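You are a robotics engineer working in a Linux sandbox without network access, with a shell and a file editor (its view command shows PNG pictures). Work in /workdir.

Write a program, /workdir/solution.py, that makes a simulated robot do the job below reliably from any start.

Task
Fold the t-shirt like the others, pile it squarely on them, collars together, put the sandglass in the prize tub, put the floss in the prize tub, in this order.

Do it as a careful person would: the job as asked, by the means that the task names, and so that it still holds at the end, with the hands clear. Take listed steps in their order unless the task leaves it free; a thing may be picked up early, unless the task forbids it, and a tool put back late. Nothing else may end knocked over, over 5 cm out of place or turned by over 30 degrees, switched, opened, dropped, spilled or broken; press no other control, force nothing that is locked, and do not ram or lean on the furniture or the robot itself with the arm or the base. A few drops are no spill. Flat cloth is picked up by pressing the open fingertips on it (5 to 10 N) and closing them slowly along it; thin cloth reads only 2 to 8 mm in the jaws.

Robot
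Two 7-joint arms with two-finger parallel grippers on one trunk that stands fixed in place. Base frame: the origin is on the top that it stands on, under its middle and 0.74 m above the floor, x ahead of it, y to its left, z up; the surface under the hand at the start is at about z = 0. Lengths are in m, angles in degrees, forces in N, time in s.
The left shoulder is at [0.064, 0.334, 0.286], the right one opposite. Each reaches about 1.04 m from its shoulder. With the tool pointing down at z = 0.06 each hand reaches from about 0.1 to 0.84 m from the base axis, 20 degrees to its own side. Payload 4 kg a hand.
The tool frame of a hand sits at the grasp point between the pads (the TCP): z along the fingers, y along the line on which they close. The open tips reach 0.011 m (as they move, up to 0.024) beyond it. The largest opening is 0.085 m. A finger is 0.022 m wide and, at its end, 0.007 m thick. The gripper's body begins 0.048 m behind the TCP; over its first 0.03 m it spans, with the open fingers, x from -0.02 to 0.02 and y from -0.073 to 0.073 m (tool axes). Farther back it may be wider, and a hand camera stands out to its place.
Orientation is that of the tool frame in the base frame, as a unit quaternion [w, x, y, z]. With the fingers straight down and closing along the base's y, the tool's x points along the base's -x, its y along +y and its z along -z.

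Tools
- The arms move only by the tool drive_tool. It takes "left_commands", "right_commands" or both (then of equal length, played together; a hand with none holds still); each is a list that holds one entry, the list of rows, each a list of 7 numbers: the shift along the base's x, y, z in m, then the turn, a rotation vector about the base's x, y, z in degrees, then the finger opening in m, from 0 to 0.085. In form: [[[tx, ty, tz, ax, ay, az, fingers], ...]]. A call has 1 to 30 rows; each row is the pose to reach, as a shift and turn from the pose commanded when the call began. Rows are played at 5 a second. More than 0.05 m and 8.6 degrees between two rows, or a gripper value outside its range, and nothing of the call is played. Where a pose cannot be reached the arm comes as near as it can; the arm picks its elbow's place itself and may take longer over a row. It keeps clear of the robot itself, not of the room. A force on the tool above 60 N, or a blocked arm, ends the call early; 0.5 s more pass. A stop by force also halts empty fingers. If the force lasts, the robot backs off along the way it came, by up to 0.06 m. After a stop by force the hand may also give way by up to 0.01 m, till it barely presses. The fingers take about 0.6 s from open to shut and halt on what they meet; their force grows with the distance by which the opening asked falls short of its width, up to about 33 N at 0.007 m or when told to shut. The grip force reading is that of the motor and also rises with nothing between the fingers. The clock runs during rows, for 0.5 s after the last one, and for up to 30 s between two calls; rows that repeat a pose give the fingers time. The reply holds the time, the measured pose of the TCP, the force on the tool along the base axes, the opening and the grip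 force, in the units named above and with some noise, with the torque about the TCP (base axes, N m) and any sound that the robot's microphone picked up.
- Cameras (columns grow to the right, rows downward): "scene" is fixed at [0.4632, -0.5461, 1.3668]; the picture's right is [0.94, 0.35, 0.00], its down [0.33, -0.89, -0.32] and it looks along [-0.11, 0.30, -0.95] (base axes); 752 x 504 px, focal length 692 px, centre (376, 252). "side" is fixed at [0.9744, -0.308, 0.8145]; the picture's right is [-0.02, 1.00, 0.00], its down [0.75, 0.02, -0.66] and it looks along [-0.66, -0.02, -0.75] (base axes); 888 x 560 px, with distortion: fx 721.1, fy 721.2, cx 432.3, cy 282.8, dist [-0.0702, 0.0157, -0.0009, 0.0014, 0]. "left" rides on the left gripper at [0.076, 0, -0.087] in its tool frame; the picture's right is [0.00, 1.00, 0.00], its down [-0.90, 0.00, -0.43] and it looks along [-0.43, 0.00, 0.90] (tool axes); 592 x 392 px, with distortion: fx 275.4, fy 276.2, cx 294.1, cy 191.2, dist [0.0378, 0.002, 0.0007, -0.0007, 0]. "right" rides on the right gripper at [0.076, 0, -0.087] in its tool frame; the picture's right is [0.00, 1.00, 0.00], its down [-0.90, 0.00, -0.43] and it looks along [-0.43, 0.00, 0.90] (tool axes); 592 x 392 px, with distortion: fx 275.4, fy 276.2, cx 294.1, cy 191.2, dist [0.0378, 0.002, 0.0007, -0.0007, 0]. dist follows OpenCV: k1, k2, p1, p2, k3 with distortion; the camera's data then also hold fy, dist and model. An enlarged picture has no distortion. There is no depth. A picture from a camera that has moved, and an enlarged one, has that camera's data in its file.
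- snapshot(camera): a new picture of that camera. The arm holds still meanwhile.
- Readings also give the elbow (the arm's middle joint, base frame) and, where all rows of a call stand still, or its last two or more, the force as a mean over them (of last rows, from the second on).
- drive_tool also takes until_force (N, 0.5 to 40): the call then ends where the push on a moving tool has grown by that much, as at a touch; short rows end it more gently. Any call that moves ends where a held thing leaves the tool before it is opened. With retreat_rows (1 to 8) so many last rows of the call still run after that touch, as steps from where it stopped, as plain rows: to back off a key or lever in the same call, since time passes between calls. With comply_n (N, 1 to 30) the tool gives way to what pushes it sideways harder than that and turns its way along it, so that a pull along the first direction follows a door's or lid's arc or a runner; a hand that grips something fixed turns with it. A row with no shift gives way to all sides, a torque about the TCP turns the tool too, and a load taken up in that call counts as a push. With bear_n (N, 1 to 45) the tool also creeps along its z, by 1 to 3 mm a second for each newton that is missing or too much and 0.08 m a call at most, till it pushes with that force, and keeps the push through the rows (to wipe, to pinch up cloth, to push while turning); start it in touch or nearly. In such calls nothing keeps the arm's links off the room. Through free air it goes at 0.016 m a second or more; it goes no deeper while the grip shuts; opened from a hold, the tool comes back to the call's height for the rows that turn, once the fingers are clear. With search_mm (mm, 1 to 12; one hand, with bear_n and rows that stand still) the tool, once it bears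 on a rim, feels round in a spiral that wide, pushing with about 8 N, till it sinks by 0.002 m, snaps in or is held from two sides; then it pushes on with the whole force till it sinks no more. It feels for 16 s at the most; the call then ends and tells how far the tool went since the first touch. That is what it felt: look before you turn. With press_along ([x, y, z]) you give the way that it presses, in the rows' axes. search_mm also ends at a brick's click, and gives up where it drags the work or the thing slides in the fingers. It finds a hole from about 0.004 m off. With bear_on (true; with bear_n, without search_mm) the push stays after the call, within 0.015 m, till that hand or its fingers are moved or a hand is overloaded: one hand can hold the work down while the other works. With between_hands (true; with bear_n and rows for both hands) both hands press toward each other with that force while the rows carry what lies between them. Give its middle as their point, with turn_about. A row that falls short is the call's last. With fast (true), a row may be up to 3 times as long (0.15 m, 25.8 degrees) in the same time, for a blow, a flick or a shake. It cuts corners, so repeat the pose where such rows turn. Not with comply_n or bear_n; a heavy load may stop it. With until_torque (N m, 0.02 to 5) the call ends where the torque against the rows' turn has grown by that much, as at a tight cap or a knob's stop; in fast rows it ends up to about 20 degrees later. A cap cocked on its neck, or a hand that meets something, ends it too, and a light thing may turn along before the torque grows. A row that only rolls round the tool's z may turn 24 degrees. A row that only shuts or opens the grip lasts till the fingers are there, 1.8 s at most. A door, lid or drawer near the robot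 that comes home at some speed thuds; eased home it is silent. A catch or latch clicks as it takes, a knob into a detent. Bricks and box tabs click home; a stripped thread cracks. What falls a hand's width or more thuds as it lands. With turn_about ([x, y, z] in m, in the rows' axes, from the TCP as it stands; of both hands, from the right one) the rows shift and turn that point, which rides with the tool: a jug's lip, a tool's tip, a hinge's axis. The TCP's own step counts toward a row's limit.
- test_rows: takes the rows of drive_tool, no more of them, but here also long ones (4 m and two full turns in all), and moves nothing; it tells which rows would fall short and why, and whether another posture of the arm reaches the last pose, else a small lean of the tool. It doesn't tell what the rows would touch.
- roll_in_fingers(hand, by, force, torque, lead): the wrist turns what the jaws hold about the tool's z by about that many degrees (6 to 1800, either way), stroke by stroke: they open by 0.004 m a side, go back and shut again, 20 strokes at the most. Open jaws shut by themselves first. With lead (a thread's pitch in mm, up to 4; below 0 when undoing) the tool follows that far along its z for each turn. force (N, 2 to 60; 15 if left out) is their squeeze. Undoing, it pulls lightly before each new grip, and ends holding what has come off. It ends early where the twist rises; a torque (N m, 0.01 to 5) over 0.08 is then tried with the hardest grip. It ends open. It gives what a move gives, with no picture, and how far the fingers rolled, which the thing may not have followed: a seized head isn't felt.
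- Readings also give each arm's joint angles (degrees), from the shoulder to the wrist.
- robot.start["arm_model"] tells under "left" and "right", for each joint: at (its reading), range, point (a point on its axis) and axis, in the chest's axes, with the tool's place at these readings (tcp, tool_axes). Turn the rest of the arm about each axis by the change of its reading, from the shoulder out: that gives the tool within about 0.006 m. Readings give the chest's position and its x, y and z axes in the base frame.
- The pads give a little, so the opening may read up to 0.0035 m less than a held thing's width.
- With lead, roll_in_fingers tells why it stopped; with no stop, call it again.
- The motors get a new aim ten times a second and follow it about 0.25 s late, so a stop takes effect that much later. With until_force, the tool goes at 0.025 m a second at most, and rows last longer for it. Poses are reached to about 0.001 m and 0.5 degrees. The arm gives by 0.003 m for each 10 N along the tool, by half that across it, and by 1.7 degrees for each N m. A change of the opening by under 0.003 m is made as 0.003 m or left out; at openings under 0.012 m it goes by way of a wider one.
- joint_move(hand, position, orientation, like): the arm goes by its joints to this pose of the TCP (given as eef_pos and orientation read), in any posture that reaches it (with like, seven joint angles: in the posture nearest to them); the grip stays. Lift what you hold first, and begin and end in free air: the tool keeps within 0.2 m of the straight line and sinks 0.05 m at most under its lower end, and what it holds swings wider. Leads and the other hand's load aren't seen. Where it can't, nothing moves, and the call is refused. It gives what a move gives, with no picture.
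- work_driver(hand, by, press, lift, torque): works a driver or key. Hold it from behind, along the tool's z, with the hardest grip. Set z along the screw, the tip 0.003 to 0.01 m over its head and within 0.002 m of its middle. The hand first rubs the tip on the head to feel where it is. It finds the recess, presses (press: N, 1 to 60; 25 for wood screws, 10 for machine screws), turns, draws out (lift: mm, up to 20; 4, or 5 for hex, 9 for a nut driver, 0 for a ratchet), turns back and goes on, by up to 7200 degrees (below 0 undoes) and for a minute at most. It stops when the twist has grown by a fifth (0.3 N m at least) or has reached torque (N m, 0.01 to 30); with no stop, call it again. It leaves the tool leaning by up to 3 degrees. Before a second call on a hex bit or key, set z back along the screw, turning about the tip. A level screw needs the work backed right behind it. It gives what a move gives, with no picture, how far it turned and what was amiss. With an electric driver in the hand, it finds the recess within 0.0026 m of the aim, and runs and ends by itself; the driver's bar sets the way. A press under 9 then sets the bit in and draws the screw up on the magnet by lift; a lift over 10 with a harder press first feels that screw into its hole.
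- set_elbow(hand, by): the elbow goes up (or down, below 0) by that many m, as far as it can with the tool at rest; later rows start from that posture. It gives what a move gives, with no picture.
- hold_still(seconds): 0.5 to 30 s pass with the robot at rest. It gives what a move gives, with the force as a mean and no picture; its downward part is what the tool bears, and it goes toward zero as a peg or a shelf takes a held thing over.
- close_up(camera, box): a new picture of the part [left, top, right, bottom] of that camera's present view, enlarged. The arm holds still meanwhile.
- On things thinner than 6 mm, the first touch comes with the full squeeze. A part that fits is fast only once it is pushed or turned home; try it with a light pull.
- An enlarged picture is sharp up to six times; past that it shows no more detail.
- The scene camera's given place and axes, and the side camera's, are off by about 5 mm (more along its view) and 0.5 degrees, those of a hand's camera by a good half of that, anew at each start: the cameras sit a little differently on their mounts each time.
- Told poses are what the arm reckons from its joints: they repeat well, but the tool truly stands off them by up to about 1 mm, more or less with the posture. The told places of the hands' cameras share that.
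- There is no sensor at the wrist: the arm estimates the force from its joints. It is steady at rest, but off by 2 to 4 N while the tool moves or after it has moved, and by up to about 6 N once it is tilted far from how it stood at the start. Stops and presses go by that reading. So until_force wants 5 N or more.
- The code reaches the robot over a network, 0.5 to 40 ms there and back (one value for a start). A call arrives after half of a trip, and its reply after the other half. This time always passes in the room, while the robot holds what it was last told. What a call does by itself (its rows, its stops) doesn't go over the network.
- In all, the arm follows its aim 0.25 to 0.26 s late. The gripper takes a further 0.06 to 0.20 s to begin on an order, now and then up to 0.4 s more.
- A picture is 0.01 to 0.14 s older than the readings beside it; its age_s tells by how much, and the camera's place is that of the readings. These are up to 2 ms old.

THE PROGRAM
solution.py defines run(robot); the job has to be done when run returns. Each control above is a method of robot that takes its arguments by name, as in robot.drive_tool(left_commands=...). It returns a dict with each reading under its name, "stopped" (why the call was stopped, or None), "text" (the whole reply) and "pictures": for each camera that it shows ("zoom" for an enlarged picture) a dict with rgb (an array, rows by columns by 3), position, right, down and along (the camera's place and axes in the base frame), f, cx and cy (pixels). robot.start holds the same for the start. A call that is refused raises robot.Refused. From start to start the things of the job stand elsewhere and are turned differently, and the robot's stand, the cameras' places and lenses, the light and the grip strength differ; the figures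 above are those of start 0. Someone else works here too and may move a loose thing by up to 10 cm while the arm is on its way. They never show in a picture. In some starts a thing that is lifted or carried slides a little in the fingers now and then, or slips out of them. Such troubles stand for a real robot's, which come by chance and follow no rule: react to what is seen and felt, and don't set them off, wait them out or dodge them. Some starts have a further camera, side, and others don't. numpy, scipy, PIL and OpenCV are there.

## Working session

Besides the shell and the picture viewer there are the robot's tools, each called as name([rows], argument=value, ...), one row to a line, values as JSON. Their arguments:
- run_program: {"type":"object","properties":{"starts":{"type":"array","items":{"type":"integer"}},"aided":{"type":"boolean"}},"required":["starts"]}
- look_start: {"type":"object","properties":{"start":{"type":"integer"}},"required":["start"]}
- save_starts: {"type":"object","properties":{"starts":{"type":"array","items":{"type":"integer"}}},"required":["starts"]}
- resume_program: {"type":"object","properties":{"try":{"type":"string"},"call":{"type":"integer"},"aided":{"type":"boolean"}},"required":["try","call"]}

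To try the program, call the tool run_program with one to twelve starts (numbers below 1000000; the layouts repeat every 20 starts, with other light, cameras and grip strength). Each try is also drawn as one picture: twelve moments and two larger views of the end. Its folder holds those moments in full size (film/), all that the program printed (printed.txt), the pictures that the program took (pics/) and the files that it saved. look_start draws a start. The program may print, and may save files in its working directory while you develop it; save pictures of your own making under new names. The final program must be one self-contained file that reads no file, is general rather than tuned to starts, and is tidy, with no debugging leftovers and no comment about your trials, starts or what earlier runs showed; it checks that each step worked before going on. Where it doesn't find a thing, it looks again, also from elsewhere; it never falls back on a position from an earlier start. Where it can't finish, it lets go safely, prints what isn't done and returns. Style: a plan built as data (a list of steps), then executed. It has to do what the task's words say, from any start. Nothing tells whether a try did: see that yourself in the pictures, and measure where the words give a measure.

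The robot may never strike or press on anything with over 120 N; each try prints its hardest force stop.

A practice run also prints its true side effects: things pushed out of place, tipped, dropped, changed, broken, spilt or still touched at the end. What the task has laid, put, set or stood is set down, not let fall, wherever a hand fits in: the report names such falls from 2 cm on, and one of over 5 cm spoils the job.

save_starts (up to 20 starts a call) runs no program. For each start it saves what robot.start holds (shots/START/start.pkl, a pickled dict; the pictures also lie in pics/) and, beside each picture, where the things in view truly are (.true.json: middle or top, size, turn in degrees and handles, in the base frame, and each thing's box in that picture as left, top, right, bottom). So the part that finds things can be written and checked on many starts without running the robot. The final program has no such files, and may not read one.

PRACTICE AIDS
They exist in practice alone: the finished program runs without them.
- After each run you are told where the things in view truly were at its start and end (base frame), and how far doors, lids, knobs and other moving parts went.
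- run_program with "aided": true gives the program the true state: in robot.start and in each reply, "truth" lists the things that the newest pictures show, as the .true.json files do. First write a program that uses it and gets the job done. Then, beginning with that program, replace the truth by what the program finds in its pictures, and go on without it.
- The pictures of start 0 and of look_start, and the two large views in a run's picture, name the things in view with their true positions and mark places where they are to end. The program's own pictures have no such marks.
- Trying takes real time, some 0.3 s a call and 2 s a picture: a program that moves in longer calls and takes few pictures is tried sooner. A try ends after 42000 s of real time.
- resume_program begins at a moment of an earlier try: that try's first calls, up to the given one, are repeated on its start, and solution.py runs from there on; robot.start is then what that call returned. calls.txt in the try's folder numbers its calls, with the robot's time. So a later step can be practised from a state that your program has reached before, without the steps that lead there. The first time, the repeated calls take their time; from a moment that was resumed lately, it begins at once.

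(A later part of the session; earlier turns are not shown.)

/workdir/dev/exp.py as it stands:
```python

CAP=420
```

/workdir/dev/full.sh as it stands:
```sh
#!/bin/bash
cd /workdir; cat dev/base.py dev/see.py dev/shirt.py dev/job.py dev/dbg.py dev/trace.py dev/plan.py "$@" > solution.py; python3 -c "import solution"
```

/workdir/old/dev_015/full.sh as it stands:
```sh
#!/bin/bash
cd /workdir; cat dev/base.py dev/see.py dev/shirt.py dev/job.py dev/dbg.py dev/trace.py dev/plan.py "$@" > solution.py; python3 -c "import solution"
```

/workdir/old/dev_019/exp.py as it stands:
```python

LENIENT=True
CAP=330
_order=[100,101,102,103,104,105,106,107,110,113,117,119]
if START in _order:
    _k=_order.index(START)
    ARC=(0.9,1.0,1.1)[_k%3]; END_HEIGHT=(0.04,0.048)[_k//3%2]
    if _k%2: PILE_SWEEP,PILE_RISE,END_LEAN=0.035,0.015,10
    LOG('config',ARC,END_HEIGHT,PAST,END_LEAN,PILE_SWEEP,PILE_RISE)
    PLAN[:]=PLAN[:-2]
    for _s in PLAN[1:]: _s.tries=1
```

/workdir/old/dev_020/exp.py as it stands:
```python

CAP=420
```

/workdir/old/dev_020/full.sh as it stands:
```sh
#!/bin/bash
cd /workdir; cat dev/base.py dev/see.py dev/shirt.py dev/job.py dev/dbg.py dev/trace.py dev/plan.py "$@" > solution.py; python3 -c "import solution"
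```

View /workdir/v/m.png

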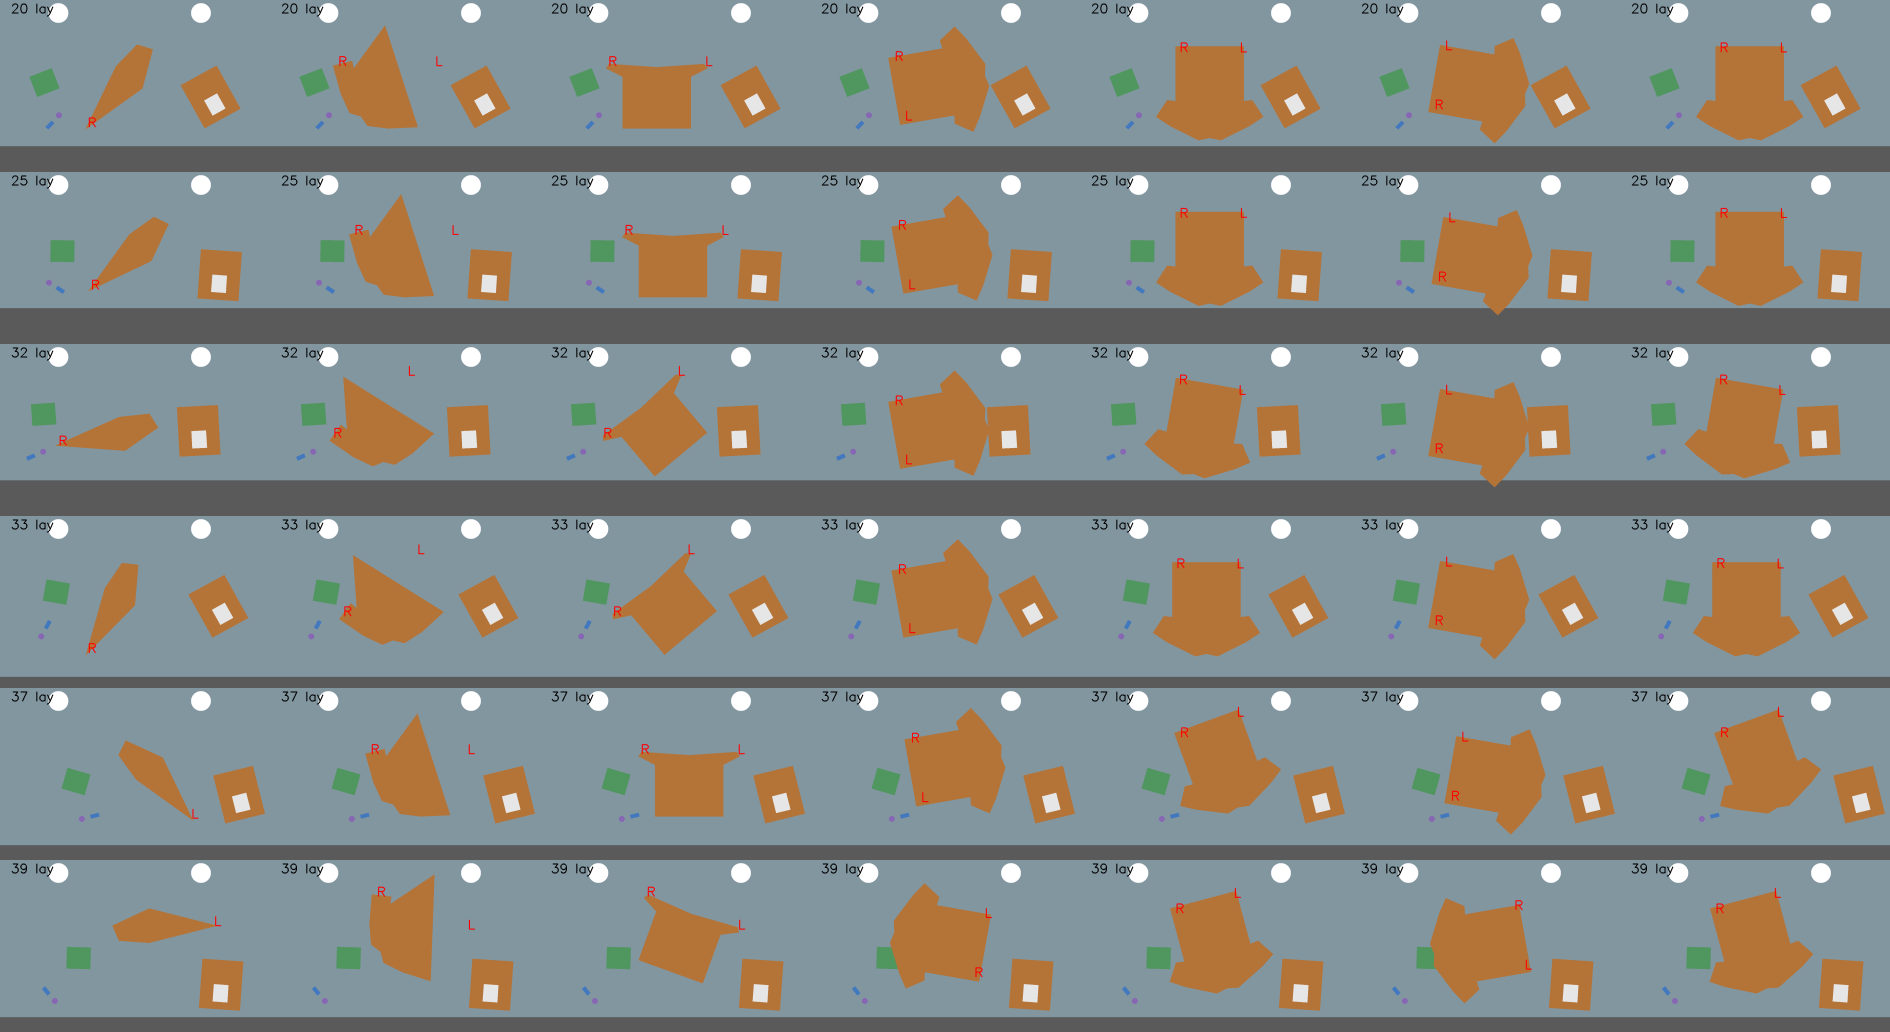

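```bash
cd /workdir; echo "CAP=480" > dev/exp.py; dev/full.sh dev/exp.py
```

```text
(no output)
```

run_program(starts=[142,146,148,150,152,153,154,155,156,157,158,159])

```text
start 142: the program ran to its end; ended at 267 s after 183 calls; force stops 0; side effects: none; picture: runs/021_start142/film.png
truly, at the start (base frame, m): orange t-shirt middle [0.467, -0.079, 0.032], its own corners (two of the hem, then the upper outer ends) [[0.546, -0.075, 0.001], [0.474, -0.083, 0.001], [0.418, 0.019, 0.001], [0.522, -0.156, 0.001]], the middle of its top edge [0.383, -0.057, 0.005], 21% lying open; sandglass middle [0.577, -0.342, 0.041], turned 43.0 degrees; prize tub top [0.447, -0.36, 0.006], turned 78.0 degrees; floss middle [0.622, -0.3, 0.027], turned 43.0 degrees; prize tub middle [0.447, -0.36, 0.019], turned 78.0 degrees; white gift tray middle [0.602, -0.319, 0.006], turned 43.0 degrees
truly, at the end (base frame, m): orange t-shirt middle [0.536, 0.335, 0.064], its own corners (two of the hem, then the upper outer ends) [[0.429, 0.295, 0.07], [0.429, 0.35, 0.069], [0.531, 0.38, 0.067], [0.537, 0.368, 0.075]], the middle of its top edge [0.435, 0.318, 0.06], 27% lying open; sandglass middle [0.428, -0.383, 0.041], turned 73.0 degrees; prize tub top [0.447, -0.36, 0.006], turned 78.0 degrees; floss middle [0.463, -0.343, 0.027], turned 79.0 degrees; folded orange t-shirt middle [0.515, 0.339, 0.041], turned 102.0 degrees; prize tub middle [0.447, -0.36, 0.019], turned 78.0 degrees; folded orange t-shirt middle [0.515, 0.33, 0.02], turned 99.0 degrees; white pile board middle [0.527, 0.338, 0.005], turned 101.0 degrees; white gift tray middle [0.602, -0.319, 0.006], turned 43.0 degrees; locker six door middle [0.244, 0.728, 0.367], turned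 to 0.0 degrees (shut 0.0, open 88.0)
truly, parts that move: locker six door turns from 0 (shut) to 88 (open) degrees: 0 at the start, 0 to 0 on the way, 0 at the end

start 146: the program ran to its end; ended at 292 s after 189 calls; force stops 0; side effects: none; picture: runs/021_start146/film.png
truly, at the start (base frame, m): orange t-shirt middle [0.467, -0.029, 0.032], its own corners (two of the hem, then the upper outer ends) [[0.546, -0.025, 0.001], [0.474, -0.033, 0.001], [0.418, 0.069, 0.001], [0.522, -0.106, 0.001]], the middle of its top edge [0.383, -0.007, 0.005], 21% lying open; sandglass middle [0.62, -0.336, 0.041], turned -88.0 degrees; prize tub top [0.421, -0.337, 0.006], turned 87.0 degrees; floss middle [0.622, -0.398, 0.027], turned -88.0 degrees; prize tub middle [0.421, -0.337, 0.019], turned 87.0 degrees; white gift tray middle [0.621, -0.37, 0.006], turned -88.0 degrees
truly, at the end (base frame, m): orange t-shirt middle [0.506, 0.369, 0.065], its own corners (two of the hem, then the upper outer ends) [[0.397, 0.38, 0.07], [0.427, 0.439, 0.059], [0.527, 0.407, 0.061], [0.504, 0.341, 0.059]], the middle of its top edge [0.409, 0.419, 0.066], 26% lying open; sandglass middle [0.405, -0.309, 0.041], turned 87.0 degrees; prize tub top [0.421, -0.337, 0.006], turned 87.0 degrees; floss middle [0.43, -0.358, 0.027], turned -93.0 degrees; folded orange t-shirt middle [0.492, 0.373, 0.041], turned 65.0 degrees; folded orange t-shirt middle [0.494, 0.364, 0.02], turned 62.0 degrees; prize tub middle [0.421, -0.337, 0.019], turned 87.0 degrees; white pile board middle [0.499, 0.366, 0.005], turned 64.0 degrees; white gift tray middle [0.621, -0.37, 0.006], turned -88.0 degrees
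truly, parts that move: locker six door turns from 0 (shut) to 88 (open) degrees: 0 at the start, 0 to 0 on the way, 0 at the end

start 148: the program ran to its end; ended at 256 s after 179 calls; force stops 0; side effects: none; picture: runs/021_start148/film.png
truly, at the start (base frame, m): orange t-shirt middle [0.473, -0.011, 0.032], its own corners (two of the hem, then the upper outer ends) [[0.394, -0.015, 0.001], [0.466, -0.007, 0.001], [0.522, -0.109, 0.001], [0.418, 0.066, 0.001]], the middle of its top edge [0.557, -0.033, 0.005], 20% lying open; sandglass middle [0.595, -0.368, 0.041], turned 50.0 degrees; prize tub top [0.437, -0.35, 0.006], turned 99.0 degrees; floss middle [0.635, -0.321, 0.027], turned 50.0 degrees; prize tub middle [0.437, -0.35, 0.019], turned 99.0 degrees; white gift tray middle [0.617, -0.342, 0.006], turned 50.0 degrees
truly, at the end (base frame, m): orange t-shirt middle [0.516, 0.401, 0.064], its own corners (two of the hem, then the upper outer ends) [[0.407, 0.369, 0.068], [0.415, 0.434, 0.066], [0.5, 0.434, 0.058], [0.521, 0.452, 0.078]], the middle of its top edge [0.417, 0.392, 0.067], 27% lying open; sandglass middle [0.417, -0.32, 0.041], turned -88.0 degrees; prize tub top [0.437, -0.35, 0.006], turned 99.0 degrees; floss middle [0.449, -0.359, 0.027], turned -81.0 degrees; folded orange t-shirt middle [0.5, 0.398, 0.041], turned 84.0 degrees; folded orange t-shirt middle [0.501, 0.4, 0.02], turned 82.0 degrees; prize tub middle [0.437, -0.35, 0.019], turned 99.0 degrees; white pile board middle [0.508, 0.394, 0.005], turned 84.0 degrees; white gift tray middle [0.617, -0.342, 0.006], turned 50.0 degrees
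truly, parts that move: locker six door turns from 0 (shut) to 88 (open) degrees: 0 at the start, 0 to 0 on the way, 0 at the end

start 150: the program ran to its end; ended at 528 s after 453 calls; force stops 0; side effects: none; picture: runs/021_start150/film.png
truly, at the start (base frame, m): orange t-shirt middle [0.47, -0.033, 0.035], its own corners (two of the hem, then the upper outer ends) [[0.463, -0.077, 0.001], [0.443, -0.027, 0.002], [0.461, 0.083, 0.001], [0.528, -0.073, 0.001]], the middle of its top edge [0.471, -0.003, 0.056], 18% lying open; sandglass middle [0.63, -0.298, 0.041], turned 146.0 degrees; prize tub top [0.425, -0.341, 0.006], turned 104.0 degrees; floss middle [0.579, -0.263, 0.027], turned 146.0 degrees; prize tub middle [0.425, -0.341, 0.019], turned 104.0 degrees; white gift tray middle [0.602, -0.279, 0.006], turned 146.0 degrees
truly, at the end (base frame, m): orange t-shirt middle [0.41, 0.05, 0.014], its own corners (two of the hem, then the upper outer ends) [[0.196, 0.129, 0.002], [0.421, 0.034, 0.001], [0.638, -0.085, 0.006], [0.235, 0.162, 0.014]], the middle of its top edge [0.398, -0.022, 0.008], 37% lying open; sandglass middle [0.63, -0.298, 0.041], turned 146.0 degrees; prize tub top [0.425, -0.341, 0.006], turned 104.0 degrees; floss middle [0.579, -0.263, 0.027], turned 146.0 degrees; folded orange t-shirt middle [0.483, 0.369, 0.041], turned 66.0 degrees; folded orange t-shirt middle [0.484, 0.36, 0.02], turned 64.0 degrees; prize tub middle [0.425, -0.341, 0.019], turned 104.0 degrees; white pile board middle [0.484, 0.365, 0.005], turned 65.0 degrees; white gift tray middle [0.602, -0.279, 0.006], turned 146.0 degrees
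spread the t-shirt face down: time cap
Not done: spread the t-shirt face down; fold in its right side; fold in its left side; tuck in what sticks out; fold it in half; lay it on the pile; put the sandglass in the prize tub; put the floss in the prize tub

start 152: the program ran to its end; ended at 271 s after 175 calls; force stops 0; side effects: none; picture: runs/021_start152/film.png
truly, at the start (base frame, m): orange t-shirt middle [0.367, -0.079, 0.032], its own corners (two of the hem, then the upper outer ends) [[0.446, -0.075, 0.001], [0.374, -0.083, 0.001], [0.318, 0.019, 0.001], [0.422, -0.156, 0.001]], the middle of its top edge [0.283, -0.057, 0.005], 21% lying open; sandglass middle [0.501, -0.4, 0.041], turned -66.0 degrees; prize tub top [0.327, -0.398, 0.006], turned 94.0 degrees; floss middle [0.526, -0.457, 0.027], turned -66.0 degrees; white gift tray middle [0.515, -0.431, 0.006], turned -66.0 degrees; prize tub middle [0.327, -0.398, 0.019], turned 94.0 degrees
truly, at the end (base frame, m): orange t-shirt middle [0.41, 0.323, 0.064], its own corners (two of the hem, then the upper outer ends) [[0.314, 0.278, 0.062], [0.31, 0.345, 0.065], [0.405, 0.331, 0.066], [0.422, 0.299, 0.064]], the middle of its top edge [0.3, 0.323, 0.059], 26% lying open; sandglass middle [0.311, -0.378, 0.041], turned -86.0 degrees; prize tub top [0.327, -0.398, 0.006], turned 94.0 degrees; floss middle [0.339, -0.421, 0.027], turned -86.0 degrees; folded orange t-shirt middle [0.398, 0.326, 0.041], turned 96.0 degrees; folded orange t-shirt middle [0.398, 0.32, 0.02], turned 93.0 degrees; white pile board middle [0.408, 0.324, 0.005], turned 94.0 degrees; white gift tray middle [0.515, -0.431, 0.006], turned -66.0 degrees; prize tub middle [0.327, -0.398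, 0.019], turned 94.0 degrees

start 153: the program ran to its end; ended at 300 s after 188 calls; force stops 0; side effects: none; picture: runs/021_start153/film.png
truly, at the start (base frame, m): orange t-shirt middle [0.37, -0.033, 0.035], its own corners (two of the hem, then the upper outer ends) [[0.363, -0.077, 0.001], [0.343, -0.027, 0.002], [0.361, 0.083, 0.001], [0.428, -0.073, 0.001]], the middle of its top edge [0.371, -0.003, 0.056], 18% lying open; sandglass middle [0.56, -0.409, 0.041], turned 151.0 degrees; prize tub top [0.354, -0.339, 0.006], turned 80.0 degrees; floss middle [0.506, -0.379, 0.027], turned 151.0 degrees; prize tub middle [0.354, -0.339, 0.019], turned 80.0 degrees; white gift tray middle [0.531, -0.392, 0.006], turned 151.0 degrees
truly, at the end (base frame, m): orange t-shirt middle [0.423, 0.407, 0.065], its own corners (two of the hem, then the upper outer ends) [[0.353, 0.327, 0.067], [0.329, 0.385, 0.063], [0.399, 0.432, 0.06], [0.409, 0.393, 0.073]], the middle of its top edge [0.335, 0.351, 0.066], 25% lying open; sandglass middle [0.344, -0.314, 0.041], turned -88.0 degrees; prize tub top [0.354, -0.339, 0.006], turned 80.0 degrees; floss middle [0.36, -0.362, 0.027], turned -100.0 degrees; folded orange t-shirt middle [0.408, 0.406, 0.041], turned 122.0 degrees; folded orange t-shirt middle [0.412, 0.407, 0.02], turned 119.0 degrees; white pile board middle [0.42, 0.408, 0.005], turned 120.0 degrees; white gift tray middle [0.531, -0.392, 0.006], turned 151.0 degrees; prize tub middle [0.354, -0.339, 0.019], turned 80.0 degrees
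truly, parts that move: locker six door turns from 0 (shut) to 88 (open) degrees: 0 at the start, 0 to 0 on the way, 0 at the end

start 154: the program ran to its end; ended at 283 s after 185 calls; force stops 0; side effects: none; picture: runs/021_start154/film.png
truly, at the start (base frame, m): orange t-shirt middle [0.47, 0.017, 0.035], its own corners (two of the hem, then the upper outer ends) [[0.463, -0.027, 0.001], [0.443, 0.023, 0.002], [0.461, 0.133, 0.001], [0.528, -0.023, 0.001]], the middle of its top edge [0.471, 0.047, 0.056], 18% lying open; sandglass middle [0.607, -0.319, 0.041], turned -43.0 degrees; prize tub top [0.436, -0.283, 0.006], turned 89.0 degrees; floss middle [0.653, -0.361, 0.027], turned -43.0 degrees; white gift tray middle [0.632, -0.342, 0.006], turned -43.0 degrees; prize tub middle [0.436, -0.283, 0.019], turned 89.0 degrees
truly, at the end (base frame, m): orange t-shirt middle [0.522, 0.422, 0.066], its own corners (two of the hem, then the upper outer ends) [[0.463, 0.339, 0.065], [0.425, 0.399, 0.063], [0.501, 0.475, 0.062], [0.509, 0.432, 0.07]], the middle of its top edge [0.425, 0.377, 0.055], 27% lying open; sandglass middle [0.416, -0.256, 0.041], turned 88.0 degrees; prize tub top [0.436, -0.283, 0.006], turned 89.0 degrees; floss middle [0.442, -0.303, 0.027], turned 89.0 degrees; folded orange t-shirt middle [0.506, 0.415, 0.041], turned 121.0 degrees; folded orange t-shirt middle [0.51, 0.417, 0.02], turned 118.0 degrees; prize tub middle [0.436, -0.283, 0.019], turned 89.0 degrees; white pile board middle [0.517, 0.418, 0.005], turned 119.0 degrees; white gift tray middle [0.632, -0.342, 0.006], turned -43.0 degrees

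start 155: the program ran to its end; ended at 452 s after 278 calls; force stops 0; side effects: none; picture: runs/021_start155/film.png
truly, at the start (base frame, m): orange t-shirt middle [0.473, -0.011, 0.032], its own corners (two of the hem, then the upper outer ends) [[0.394, -0.015, 0.001], [0.466, -0.007, 0.001], [0.522, -0.109, 0.001], [0.418, 0.066, 0.001]], the middle of its top edge [0.557, -0.033, 0.005], 20% lying open; sandglass middle [0.574, -0.329, 0.041], turned 83.0 degrees; prize tub top [0.448, -0.286, 0.006], turned 86.0 degrees; floss middle [0.582, -0.267, 0.027], turned 83.0 degrees; prize tub middle [0.448, -0.286, 0.019], turned 86.0 degrees; white gift tray middle [0.578, -0.295, 0.006], turned 83.0 degrees
truly, at the end (base frame, m): orange t-shirt middle [0.544, 0.424, 0.065], its own corners (two of the hem, then the upper outer ends) [[0.456, 0.385, 0.062], [0.441, 0.431, 0.06], [0.513, 0.471, 0.061], [0.551, 0.404, 0.057]], the middle of its top edge [0.439, 0.403, 0.059], 25% lying open; sandglass middle [0.429, -0.311, 0.041], turned 87.0 degrees; prize tub top [0.448, -0.286, 0.006], turned 86.0 degrees; floss middle [0.457, -0.266, 0.027], turned 86.0 degrees; folded orange t-shirt middle [0.525, 0.423, 0.041], turned 98.0 degrees; folded orange t-shirt middle [0.525, 0.414, 0.02], turned 96.0 degrees; prize tub middle [0.448, -0.286, 0.019], turned 86.0 degrees; white pile board middle [0.538, 0.42, 0.005], turned 98.0 degrees; white gift tray middle [0.578, -0.295, 0.006], turned 83.0 degrees
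truly, parts that move: locker six door turns from 0 (shut) to 88 (open) degrees: 0 at the start, 0 to 0 on the way, 0 at the end

start 156: the program ran to its end; ended at 362 s after 253 calls; force stops 0; side effects: none; picture: runs/021_start156/film.png
truly, at the start (base frame, m): orange t-shirt middle [0.423, -0.011, 0.032], its own corners (two of the hem, then the upper outer ends) [[0.344, -0.015, 0.001], [0.416, -0.007, 0.001], [0.472, -0.109, 0.001], [0.368, 0.066, 0.001]], the middle of its top edge [0.507, -0.033, 0.005], 20% lying open; sandglass middle [0.585, -0.325, 0.041], turned -98.0 degrees; prize tub top [0.405, -0.319, 0.006], turned 55.0 degrees; floss middle [0.575, -0.386, 0.027], turned -98.0 degrees; prize tub middle [0.405, -0.319, 0.019], turned 55.0 degrees; white gift tray middle [0.58, -0.358, 0.006], turned -98.0 degrees
truly, at the end (base frame, m): orange t-shirt middle [0.42, 0.374, 0.064], its own corners (two of the hem, then the upper outer ends) [[0.323, 0.347, 0.061], [0.319, 0.41, 0.066], [0.426, 0.401, 0.058], [0.423, 0.375, 0.078]], the middle of its top edge [0.312, 0.396, 0.059], 27% lying open; sandglass middle [0.376, -0.33, 0.041], turned -125.0 degrees; prize tub top [0.405, -0.319, 0.006], turned 55.0 degrees; floss middle [0.423, -0.306, 0.027], turned -125.0 degrees; folded orange t-shirt middle [0.412, 0.383, 0.041], turned 87.0 degrees; folded orange t-shirt middle [0.414, 0.383, 0.02], turned 84.0 degrees; white pile board middle [0.422, 0.379, 0.005], turned 85.0 degrees; prize tub middle [0.405, -0.319, 0.019], turned 55.0 degrees; white gift tray middle [0.58, -0.358, 0.006], turned -98.0 degrees

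start 157: the program ran to its end; ended at 271 s after 179 calls; force stops 0; side effects: none; picture: runs/021_start157/film.png
truly, at the start (base frame, m): orange t-shirt middle [0.47, 0.067, 0.035], its own corners (two of the hem, then the upper outer ends) [[0.463, 0.023, 0.001], [0.443, 0.073, 0.002], [0.461, 0.183, 0.001], [0.528, 0.027, 0.001]], the middle of its top edge [0.471, 0.097, 0.056], 18% lying open; sandglass middle [0.609, -0.221, 0.041], turned 104.0 degrees; prize tub top [0.435, -0.248, 0.006], turned 74.0 degrees; floss middle [0.594, -0.161, 0.027], turned 104.0 degrees; prize tub middle [0.435, -0.248, 0.019], turned 74.0 degrees; white gift tray middle [0.601, -0.188, 0.006], turned 104.0 degrees
truly, at the end (base frame, m): orange t-shirt middle [0.508, 0.514, 0.064], its own corners (two of the hem, then the upper outer ends) [[0.419, 0.442, 0.064], [0.397, 0.519, 0.068], [0.51, 0.515, 0.057], [0.486, 0.556, 0.07]], the middle of its top edge [0.411, 0.481, 0.059], 27% lying open; sandglass middle [0.412, -0.273, 0.041], turned -106.0 degrees; prize tub top [0.435, -0.248, 0.006], turned 74.0 degrees; floss middle [0.45, -0.231, 0.027], turned 75.0 degrees; folded orange t-shirt middle [0.489, 0.513, 0.041], turned 108.0 degrees; prize tub middle [0.435, -0.248, 0.019], turned 74.0 degrees; folded orange t-shirt middle [0.49, 0.506, 0.02], turned 105.0 degrees; white pile board middle [0.498, 0.512, 0.005], turned 105.0 degrees; white gift tray middle [0.601, -0.188, 0.006], turned 104.0 degrees
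truly, parts that move: locker six door turns from 0 (shut) to 88 (open) degrees: 0 at the start, 0 to 0 on the way, 0 at the end; lab mailer left inner wall turns from 90 (shut) to 0 (open) degrees: 0 at the start, 0 to 0 on the way, 0 at the end

start 158: the program ran to its end; ended at 265 s after 178 calls; force stops 0; side effects: none; picture: runs/021_start158/film.png
truly, at the start (base frame, m): orange t-shirt middle [0.47, 0.043, 0.035], its own corners (two of the hem, then the upper outer ends) [[0.477, 0.087, 0.001], [0.497, 0.037, 0.002], [0.479, -0.073, 0.001], [0.412, 0.083, 0.001]], the middle of its top edge [0.469, 0.013, 0.056], 19% lying open; sandglass middle [0.583, -0.316, 0.041], turned 19.0 degrees; prize tub top [0.451, -0.251, 0.006], turned 79.0 degrees; floss middle [0.641, -0.296, 0.027], turned 19.0 degrees; prize tub middle [0.451, -0.251, 0.019], turned 79.0 degrees; white gift tray middle [0.615, -0.305, 0.006], turned 19.0 degrees
truly, at the end (base frame, m): orange t-shirt middle [0.499, 0.483, 0.064], its own corners (two of the hem, then the upper outer ends) [[0.398, 0.442, 0.065], [0.395, 0.498, 0.059], [0.497, 0.442, 0.06], [0.485, 0.505, 0.064]], the middle of its top edge [0.389, 0.478, 0.057], 26% lying open; sandglass middle [0.437, -0.222, 0.041], turned 78.0 degrees; prize tub top [0.451, -0.251, 0.006], turned 79.0 degrees; floss middle [0.453, -0.271, 0.027], turned 79.0 degrees; folded orange t-shirt middle [0.485, 0.482, 0.041], turned 96.0 degrees; folded orange t-shirt middle [0.485, 0.476, 0.02], turned 93.0 degrees; prize tub middle [0.451, -0.251, 0.019], turned 79.0 degrees; white pile board middle [0.493, 0.479, 0.005], turned 95.0 degrees; white gift tray middle [0.615, -0.305, 0.006],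 turned 19.0 degrees

start 159: the program ran to its end; ended at 264 s after 176 calls; force stops 0; side effects: none; picture: runs/021_start159/film.png
truly, at the start (base frame, m): orange t-shirt middle [0.47, 0.017, 0.035], its own corners (two of the hem, then the upper outer ends) [[0.463, -0.027, 0.001], [0.443, 0.023, 0.002], [0.461, 0.133, 0.001], [0.528, -0.023, 0.001]], the middle of its top edge [0.471, 0.047, 0.056], 18% lying open; sandglass middle [0.656, -0.346, 0.041], turned -140.0 degrees; prize tub top [0.456, -0.236, 0.006], turned 88.0 degrees; floss middle [0.609, -0.386, 0.027], turned -140.0 degrees; prize tub middle [0.456, -0.236, 0.019], turned 88.0 degrees; white gift tray middle [0.63, -0.368, 0.006], turned -140.0 degrees
truly, at the end (base frame, m): orange t-shirt middle [0.588, 0.425, 0.066], its own corners (two of the hem, then the upper outer ends) [[0.477, 0.401, 0.064], [0.497, 0.453, 0.061], [0.605, 0.458, 0.059], [0.591, 0.394, 0.061]], the middle of its top edge [0.483, 0.428, 0.061], 25% lying open; sandglass middle [0.442, -0.211, 0.041], turned -93.0 degrees; prize tub top [0.456, -0.236, 0.006], turned 88.0 degrees; floss middle [0.466, -0.258, 0.027], turned -92.0 degrees; folded orange t-shirt middle [0.571, 0.426, 0.041], turned 88.0 degrees; folded orange t-shirt middle [0.573, 0.425, 0.02], turned 86.0 degrees; prize tub middle [0.456, -0.236, 0.019], turned 88.0 degrees; white pile board middle [0.581, 0.422, 0.005], turned 87.0 degrees; white gift tray middle [0.63, -0.368, 0.006], turned -140.0 degrees
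truly, parts that move: locker six door turns from 0 (shut) to 88 (open) degrees: 0 at the start, 0 to 0 on the way, 0 at the end
```

```bash
cd /workdir; python3 dev/brief.py runs/021_start* | sed 's/ tooth 0.0000 0.000 0.000//; s/{a[^}]*}/{}/' ; cat dev/piles.py
```

```text
== runs/021_start142
p1 p2 p3 e s p4 [0.250 0.000 h0.168] TIP@14 p5 [0.406 0.000 h0.211] TIP@31 p6 [0.528 0.010 h0.192] ENDS@49 e p7 [0.609 0.000 h0.226] SLEEVES@70 e p8 [0.777 0.000 h0.010 UP] HEM@90 e p9 p10 [0.994 0.000 h0.010 FLAT] HEM@116 s p11 FOLD_SIDE@136 p12 [1.0 0.0] FOLD_SIDE@152 p13 [0.999 0.0] TUCK_IN@165 p14 [1.0 0.0] FOLD_HALF@168 p15 [1.0 0.0] e PILE_UP@186 p16 p17 [0.992 0.0] {} e e p18 {a -0.115 0.110 b -0.114 0.089 edges -0.103 0.086 tooth 0.0058 0.046 -0.014} PUT_IN_TUB@218 p19 p20 p21 e p22 p23 s p24 PUT_IN_TUB@244 p25 p26 p27 p28 s p29 END@267
== runs/021_start146
p1 p2 p3 s p4 [0.257 0.000 h0.205 UP] TIP@13 p5 [0.483 0.000 h0.157] TIP@30 p6 [0.410 0.000 h0.239] ENDS@52 p7 [0.459 0.000 h0.263] TRAILING@70 p8 [0.844 0.000 h0.012 UP] HEM@91 e p9 [0.999 0.000 h0.014 FLAT] HEM@117 s p10 FOLD_SIDE@136 p11 [1.0 0.0] FOLD_SIDE@152 p12 [1.0 0.0] TUCK_IN@164 p13 [1.0 0.0] FOLD_HALF@166 p14 [1.0 0.0] e PILE_UP@184 e e p15 p16 [0.996 0.0] {} e e e p17 {a -0.117 0.105 b -0.090 0.096 edges -0.086 0.094 tooth 0.0059 0.037 0.003} PUT_IN_TUB@224 p18 e p19 p20 e p21 p22 s r p23 PUT_IN_TUB@263 p24 e p25 p26 e p27 p28 s p29 END@292
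== runs/021_start148
p1 p2 p3 e s p4 [0.259 0.000 h0.207 UP] TIP@14 p5 [0.478 0.001 h0.231] ENDS@32 e p6 [0.667 0.000 h0.208 UP] SLEEVES@53 p7 [0.777 0.000 h0.012] HEM@71 e e U U e e e p8 [1.000 0.000 h0.005 FLAT] HEM@104 p9 FOLD_SIDE@123 p10 [1.0 0.0] FOLD_SIDE@138 p11 [1.0 0.0] TUCK_IN@151 p12 [1.0 0.0] FOLD_HALF@153 p13 [1.0 0.0] e e PILE_UP@170 e p14 p15 [0.997 0.0] {} e p16 {a -0.112 0.108 b -0.095 0.099 edges -0.091 0.097 tooth 0.0058 0.042 -0.007} PUT_IN_TUB@201 p17 p18 p19 e p20 p21 s p22 PUT_IN_TUB@227 p23 e p24 e p25 p26 s p27 END@255
== runs/021_start150
p1 p2 p3 s p4 [0.228 0.001 h0.204] TIP@13 p5 [0.450 0.000 h0.184] TIP@30 p6 [0.546 0.000 h0.230] ENDS@48 e p7 [0.576 0.001 h0.232] SLEEVES@74 p8 [0.877 0.000 h0.010 UP] HEM@92 e U U U U e e U U U U e e U U U U e e e U U U U e e U U U U e e e U U U U e e U U U U e e U U U U e SLEEVES@168 p9 [0.881 0.000 h0.008 UP] HEM@187 e e U U U U e e U U U U e e U U U U e e e U U U U e e U U U U e e e U U U U e e e U U U U e e U U U U e TIP@270 p10 [0.460 0.003 h0.246] ENDS@285 p11 [0.635 0.003 h0.048] SLEEVES@309 e p12 [0.762 0.002 h0.007 UP] HEM@330 e e U U U U e e U U U U e e U U U U e e e U U U U e e U U U U e e e U U U U e e e U U U U e e U U U U e SLEEVES@412 p13 [0.794 0.000 h0.006 UP] HEM@428 e e U U U U e e U U U U e e U U U U e e e U U U U e e U U U U e e e U U U U e e e U U U U e e U U U U e TIP@510 !!time cap
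 !!spread the t-shirt face down; 
 END@528
== runs/021_start152
t p1 p2 p3 e s p4 [0.261 0.000 h0.206 UP] TIP@16 p5 [0.498 0.003 h0.213] ENDS@34 p6 [0.574 0.000 h0.234] SLEEVES@56 p7 [0.726 0.001 h0.012 UP] HEM@74 e p8 p9 [0.996 0.000 h0.012 FLAT] HEM@96 e p10 FOLD_SIDE@122 p11 [1.0 0.0] e FOLD_SIDE@137 p12 [1.0 0.0] TUCK_IN@150 p13 [1.0 0.0] FOLD_HALF@153 p14 [1.0 0.0] PILE_UP@168 e p15 p16 [0.999 0.001] {} s t e e p17 {a -0.115 0.106 b -0.097 0.094 edges -0.095 0.092 tooth 0.0056 0.031 -0.006} PUT_IN_TUB@203 e p18 p19 p20 e p21 p22 s e p23 PUT_IN_TUB@237 p24 p25 e p26 p27 s e p28 END@271
== runs/021_start153
p1 p2 p3 e s p4 [0.231 0.000 h0.203] TIP@17 p5 [0.484 0.000 h0.199] TIP@32 e p6 [0.454 0.009 h0.227] ENDS@54 e p7 [0.563 0.000 h0.239] SLEEVES@74 e p8 p9 [0.778 0.000 h0.009] HEM@94 e p10 [1.000 0.000 h0.006 FLAT] HEM@118 s e p11 FOLD_SIDE@138 p12 [1.0 0.0] e FOLD_SIDE@156 p13 [1.0 0.0] e TUCK_IN@171 p14 [1.0 0.0] FOLD_HALF@173 p15 [1.0 0.0] e PILE_UP@191 e e p16 p17 [0.999 0.001] {} e s t e p18 {a -0.115 0.108 b -0.101 0.089 edges -0.091 0.086 tooth 0.0059 0.035 -0.003} PUT_IN_TUB@239 p19 p20 p21 p22 p23 s e p24 PUT_IN_TUB@269 p25 p26 p27 p28 s e p29 END@300
== runs/021_start154
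p1 p2 p3 e s p4 [0.234 0.000 h0.202] TIP@14 p5 [0.402 0.000 h0.223] TIP@34 p6 [0.508 0.000 h0.233] ENDS@54 e p7 [0.678 0.000 h0.056] SLEEVES@76 p8 [0.861 0.000 h0.008 UP] HEM@94 e e p9 p10 [0.990 0.000 h0.005 FLAT] HEM@123 e p11 FOLD_SIDE@144 p12 [1.0 0.0] FOLD_SIDE@163 p13 [1.0 0.0] e TUCK_IN@178 p14 [1.0 0.0] FOLD_HALF@181 p15 [1.0 0.0] e PILE_UP@199 e p16 p17 [0.999 0.0] {} e p18 {a -0.115 0.110 b -0.105 0.094 edges -0.095 0.092 tooth 0.0060 0.037 -0.002} PUT_IN_TUB@229 p19 p20 p21 p22 p23 s p24 PUT_IN_TUB@254 p25 p26 e p27 p28 s p29 END@282
== runs/021_start155
e r p1 p2 p3 s p4 [0.261 0.000 h0.206 UP] TIP@19 e p5 [0.448 0.000 h0.123] TIP@36 U U p6 [0.418 0.000 h0.235] ENDS@60 e p7 [0.609 0.007 h0.103 UP] SLEEVES@81 p8 [0.688 0.000 h0.067] SLEEVES@99 p9 [0.714 0.000 h0.060] TIP@118 p10 [0.407 0.000 h0.240] ENDS@140 e p11 [0.685 0.000 h0.063] SLEEVES@161 e p12 [0.745 0.000 h0.086] SLEEVES@184 p13 [0.650 0.000 h0.216 UP] TIP@205 e p14 [0.396 0.001 h0.241] ENDS@227 r p15 [0.688 0.000 h0.194] SLEEVES@254 e p16 [0.785 0.021 h0.025] HEM@274 e p17 [1.000 0.000 h0.006 FLAT] HEM@295 s e p18 FOLD_SIDE@319 p19 [0.998 0.001] e FOLD_SIDE@338 p20 [0.989 0.0] e TUCK_IN@353 p21 [0.996 0.0] FOLD_HALF@356 p22 [0.997 0.0] PILE_UP@370 p23 e p24 [0.995 0.001] {} e p25 {a -0.116 0.108 b -0.097 0.091 edges -0.092 0.088 tooth 0.0056 0.035 -0.002} PUT_IN_TUB@401 e p26 p27 p28 e p29 p30 s p31 PUT_IN_TUB@427 p32 p33 e p34 p35 s p36 END@452
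== runs/021_start156
p1 p2 p3 s p4 [0.256 0.000 h0.205 UP] TIP@15 p5 [0.536 0.001 h0.157] ENDS@33 e p6 [0.739 0.000 h0.008 UP] HEM@56 e e p7 [0.966 0.000 h0.009 UP] HEM@82 U U U U U U U U U U U U U U U U U U U U U U U U U U U U U U U U SLEEVES@135 p8 [0.783 0.000 h0.005] HEM@151 e e r p9 [1.000 0.000 h0.004 FLAT] HEM@189 p10 FOLD_SIDE@210 p11 [1.0 0.0] FOLD_SIDE@226 p12 [1.0 0.0] TUCK_IN@239 p13 [1.0 0.001] FOLD_HALF@242 p14 [1.0 0.0] e PILE_UP@260 e p15 p16 [0.999 0.001] {} e e e p17 {a -0.119 0.100 b -0.113 0.090 edges -0.103 0.088 tooth 0.0057 0.023 0.005} PUT_IN_TUB@299 p18 p19 p20 e p21 p22 s p23 PUT_IN_TUB@328 p24 p25 e p26 p27 s r p28 e END@362
== runs/021_start157
t r p1 p2 p3 e s p4 [0.228 0.000 h0.200] TIP@19 p5 [0.438 0.009 h0.219] ENDS@35 p6 [0.657 0.000 h0.212] SLEEVES@52 e p7 [0.812 0.000 h0.010 UP] HEM@71 e e U U p8 [0.999 0.000 h0.010 FLAT] HEM@94 e p9 FOLD_SIDE@113 p10 [1.0 0.0] e FOLD_SIDE@135 t r r p11 [0.999 0.0] TUCK_IN@155 p12 [1.0 0.0] FOLD_HALF@158 p13 [1.0 0.0] PILE_UP@174 e p14 r p15 [0.996 0.0] {} e e p16 {a -0.112 0.110 b -0.097 0.092 edges -0.096 0.090 tooth 0.0053 0.048 -0.006} PUT_IN_TUB@218 e p17 p18 e p19 p20 s p21 PUT_IN_TUB@247 p22 p23 e p24 p25 s p26 END@271
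== runs/021_start158
p1 p2 p3 e s p4 [0.231 0.000 h0.204] TIP@14 p5 [0.449 0.000 h0.237] TIP@33 e U U p6 [0.404 0.007 h0.242] ENDS@60 p7 [0.747 0.000 h0.015] HEM@80 e e p8 [1.000 0.000 h0.004 FLAT] HEM@105 p9 FOLD_SIDE@127 p10 [1.0 0.0] FOLD_SIDE@142 p11 [1.0 0.0] TUCK_IN@156 p12 [1.0 0.0] FOLD_HALF@159 p13 [1.0 0.0] e PILE_UP@175 e p14 e p15 [0.997 0.0] {} e p16 {a -0.118 0.109 b -0.094 0.092 edges -0.087 0.089 tooth 0.0055 0.035 0.003} PUT_IN_TUB@211 p17 p18 p19 p20 p21 s p22 PUT_IN_TUB@235 p23 p24 p25 p26 s r p27 END@264
== runs/021_start159
p1 p2 p3 s p4 [0.236 0.000 h0.201] TIP@13 p5 [0.436 0.000 h0.161 UP] ENDS@30 e e r p6 [0.644 0.000 h0.211] SLEEVES@64 p7 [0.811 0.000 h0.012 UP] HEM@80 p8 [0.977 0.000 h0.014] HEM@101 e e p9 FOLD_SIDE@128 p10 [1.0 0.0] e FOLD_SIDE@147 p11 [1.0 0.0] TUCK_IN@161 p12 [0.995 0.0] FOLD_HALF@164 p13 [0.994 0.0] PILE_UP@179 e p14 p15 [0.996 0.0] {} e p16 {a -0.115 0.108 b -0.094 0.095 edges -0.087 0.092 tooth 0.0060 0.044 -0.005} PUT_IN_TUB@212 p17 p18 p19 p20 p21 s p22 PUT_IN_TUB@234 p23 p24 p25 p26 p27 s r p28 END@264
# usage: piles.py RUNDIR... : packet before the carry, and the pile after it
import sys,glob,re; sys.path.insert(0,'/workdir/dev')
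from ov import *
ims=[]
for d in sys.argv[1:]:
    fs=sorted(glob.glob(d+'/pics/*zoom.png')); L=open(d+'/log.txt').read().split('\n')
    idx=[i for i,l in enumerate(L) if l.startswith('>> check_pile')]
    if not idx: continue
    i=idx[-1]
    after=next(int(l.split()[1]) for l in L[i:] if l.startswith('  pic'))
    before=after-1
    for n,z in ((before,0.015),(after,0.065)):
        c=load(fs[n-1]); x,y=c['position'][:2]
        o=ov(fs[n-1],x-0.16,x+0.16,y-0.16,y+0.16,z,0.0008); ims.append(o)
mont(ims[0::2]+ims[1::2],'/workdir/v/m.png',len(ims)//2,400)
```

```bash
cd /workdir; grep -m12 -E "UNREACH|laying" <(awk '/pic 8 /,0' runs/021_start150/log.txt) | cut -c1-400; echo; grep -m8 -E "UNREACH|laying" <(awk '/pic 7 /,0' runs/021_start156/log.txt) | cut -c1-400; sed -i "s/^mont.*/mont(ims[1::2],'\/workdir\/v\/m.png',6,340)/" dev/piles.py; python3 dev/piles.py runs/021_start*
```

```text
  laying [ 0.575 -0.011] 6 -> [ 0.355 -0.169] 80 0.08 0.4 PEEL {'right': ([-0.0, -0.137], 90), 'left': ([0.0, 0.137], 90)}
  UNREACH left hand would fall short: row 17, 18, 19 (row 17: joint 6 at its end (1 is at the shoulder); short by 0.003 m and 3.0 degrees; another posture of the arm reaches the last pose)
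  laying [ 0.575 -0.011] 6 -> [ 0.355 -0.169] 80 0.08 0.8 PEEL {'right': ([-0.0, -0.137], 90), 'left': ([0.0, 0.137], 90)}
  UNREACH left hand would fall short: row 17, 18 (row 17: joint 6 at its end (1 is at the shoulder); short by 0.025 m and 6.0 degrees; another posture of the arm reaches the last pose)
  laying [ 0.575 -0.011] 6 -> [ 0.355 -0.169] 80 0.08 0.4  {'right': ([-0.0, -0.137], 90), 'left': ([0.0, 0.137], 90)}
  UNREACH left hand would fall short: row 13, 14, 15 (row 13: joint 6 at its end (1 is at the shoulder); short by 0.003 m and 3.0 degrees; another posture of the arm reaches the last pose)
  laying [ 0.575 -0.011] 6 -> [ 0.355 -0.169] 80 0.08 0.8  {'right': ([-0.0, -0.137], 90), 'left': ([0.0, 0.137], 90)}
  UNREACH left hand would fall short: row 13, 14 (row 13: joint 6 at its end (1 is at the shoulder); short by 0.025 m and 6.0 degrees; another posture of the arm reaches the last pose)
  laying [ 0.575 -0.011] 6 -> [ 0.355 -0.169] 80 0.0 0.4 PEEL {'right': ([-0.0, -0.137], 90), 'left': ([0.0, 0.137], 90)}
  UNREACH left hand would fall short: row 16, 17, 18, 19 (row 16: joint 6 at its end (1 is at the shoulder); short by 0.018 m and 11.0 degrees; another posture of the arm reaches the last pose)
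  laying [ 0.575 -0.011] 6 -> [ 0.355 -0.169] 80 0.0 0.8 PEEL {'right': ([-0.0, -0.137], 90), 'left': ([0.0, 0.137], 90)}
  UNREACH left hand would fall short: row 16, 17, 18, 19 (row 16: joint 6 at its end (1 is at the shoulder); short by 0.051 m and 7.0 degrees; another posture of the arm reaches the last pose)

  laying [ 0.382 -0.156] 260 -> [0.405 0.184] 260 0.08 0.4 PEEL {'left': ([-0.0, -0.138], -91), 'right': ([0.0, 0.138], -91)}
  UNREACH left hand would fall short: row 20 (row 20: the arm would meet the other arm; short by 0.03 m and 0.0 degrees; another posture of the arm reaches the last pose)
  laying [ 0.382 -0.156] 260 -> [0.405 0.184] 260 0.08 0.8 PEEL {'left': ([-0.0, -0.138], -91), 'right': ([0.0, 0.138], -91)}
  UNREACH left hand would fall short: row 20 (row 20: the arm would meet the other arm; short by 0.03 m and 0.0 degrees; another posture of the arm reaches the last pose)
  laying [ 0.382 -0.156] 260 -> [0.405 0.184] 260 0.08 0.4  {'left': ([-0.0, -0.138], -91), 'right': ([0.0, 0.138], -91)}
  UNREACH left hand would fall short: row 16 (row 16: the arm would meet the other arm; short by 0.03 m and 0.0 degrees; another posture of the arm reaches the last pose)
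  laying [ 0.382 -0.156] 260 -> [0.405 0.184] 260 0.08 0.8  {'left': ([-0.0, -0.138], -91), 'right': ([0.0, 0.138], -91)}
  UNREACH left hand would fall short: row 16 (row 16: the arm would meet the other arm; short by 0.03 m and 0.0 degrees; another posture of the arm reaches the last pose)
```

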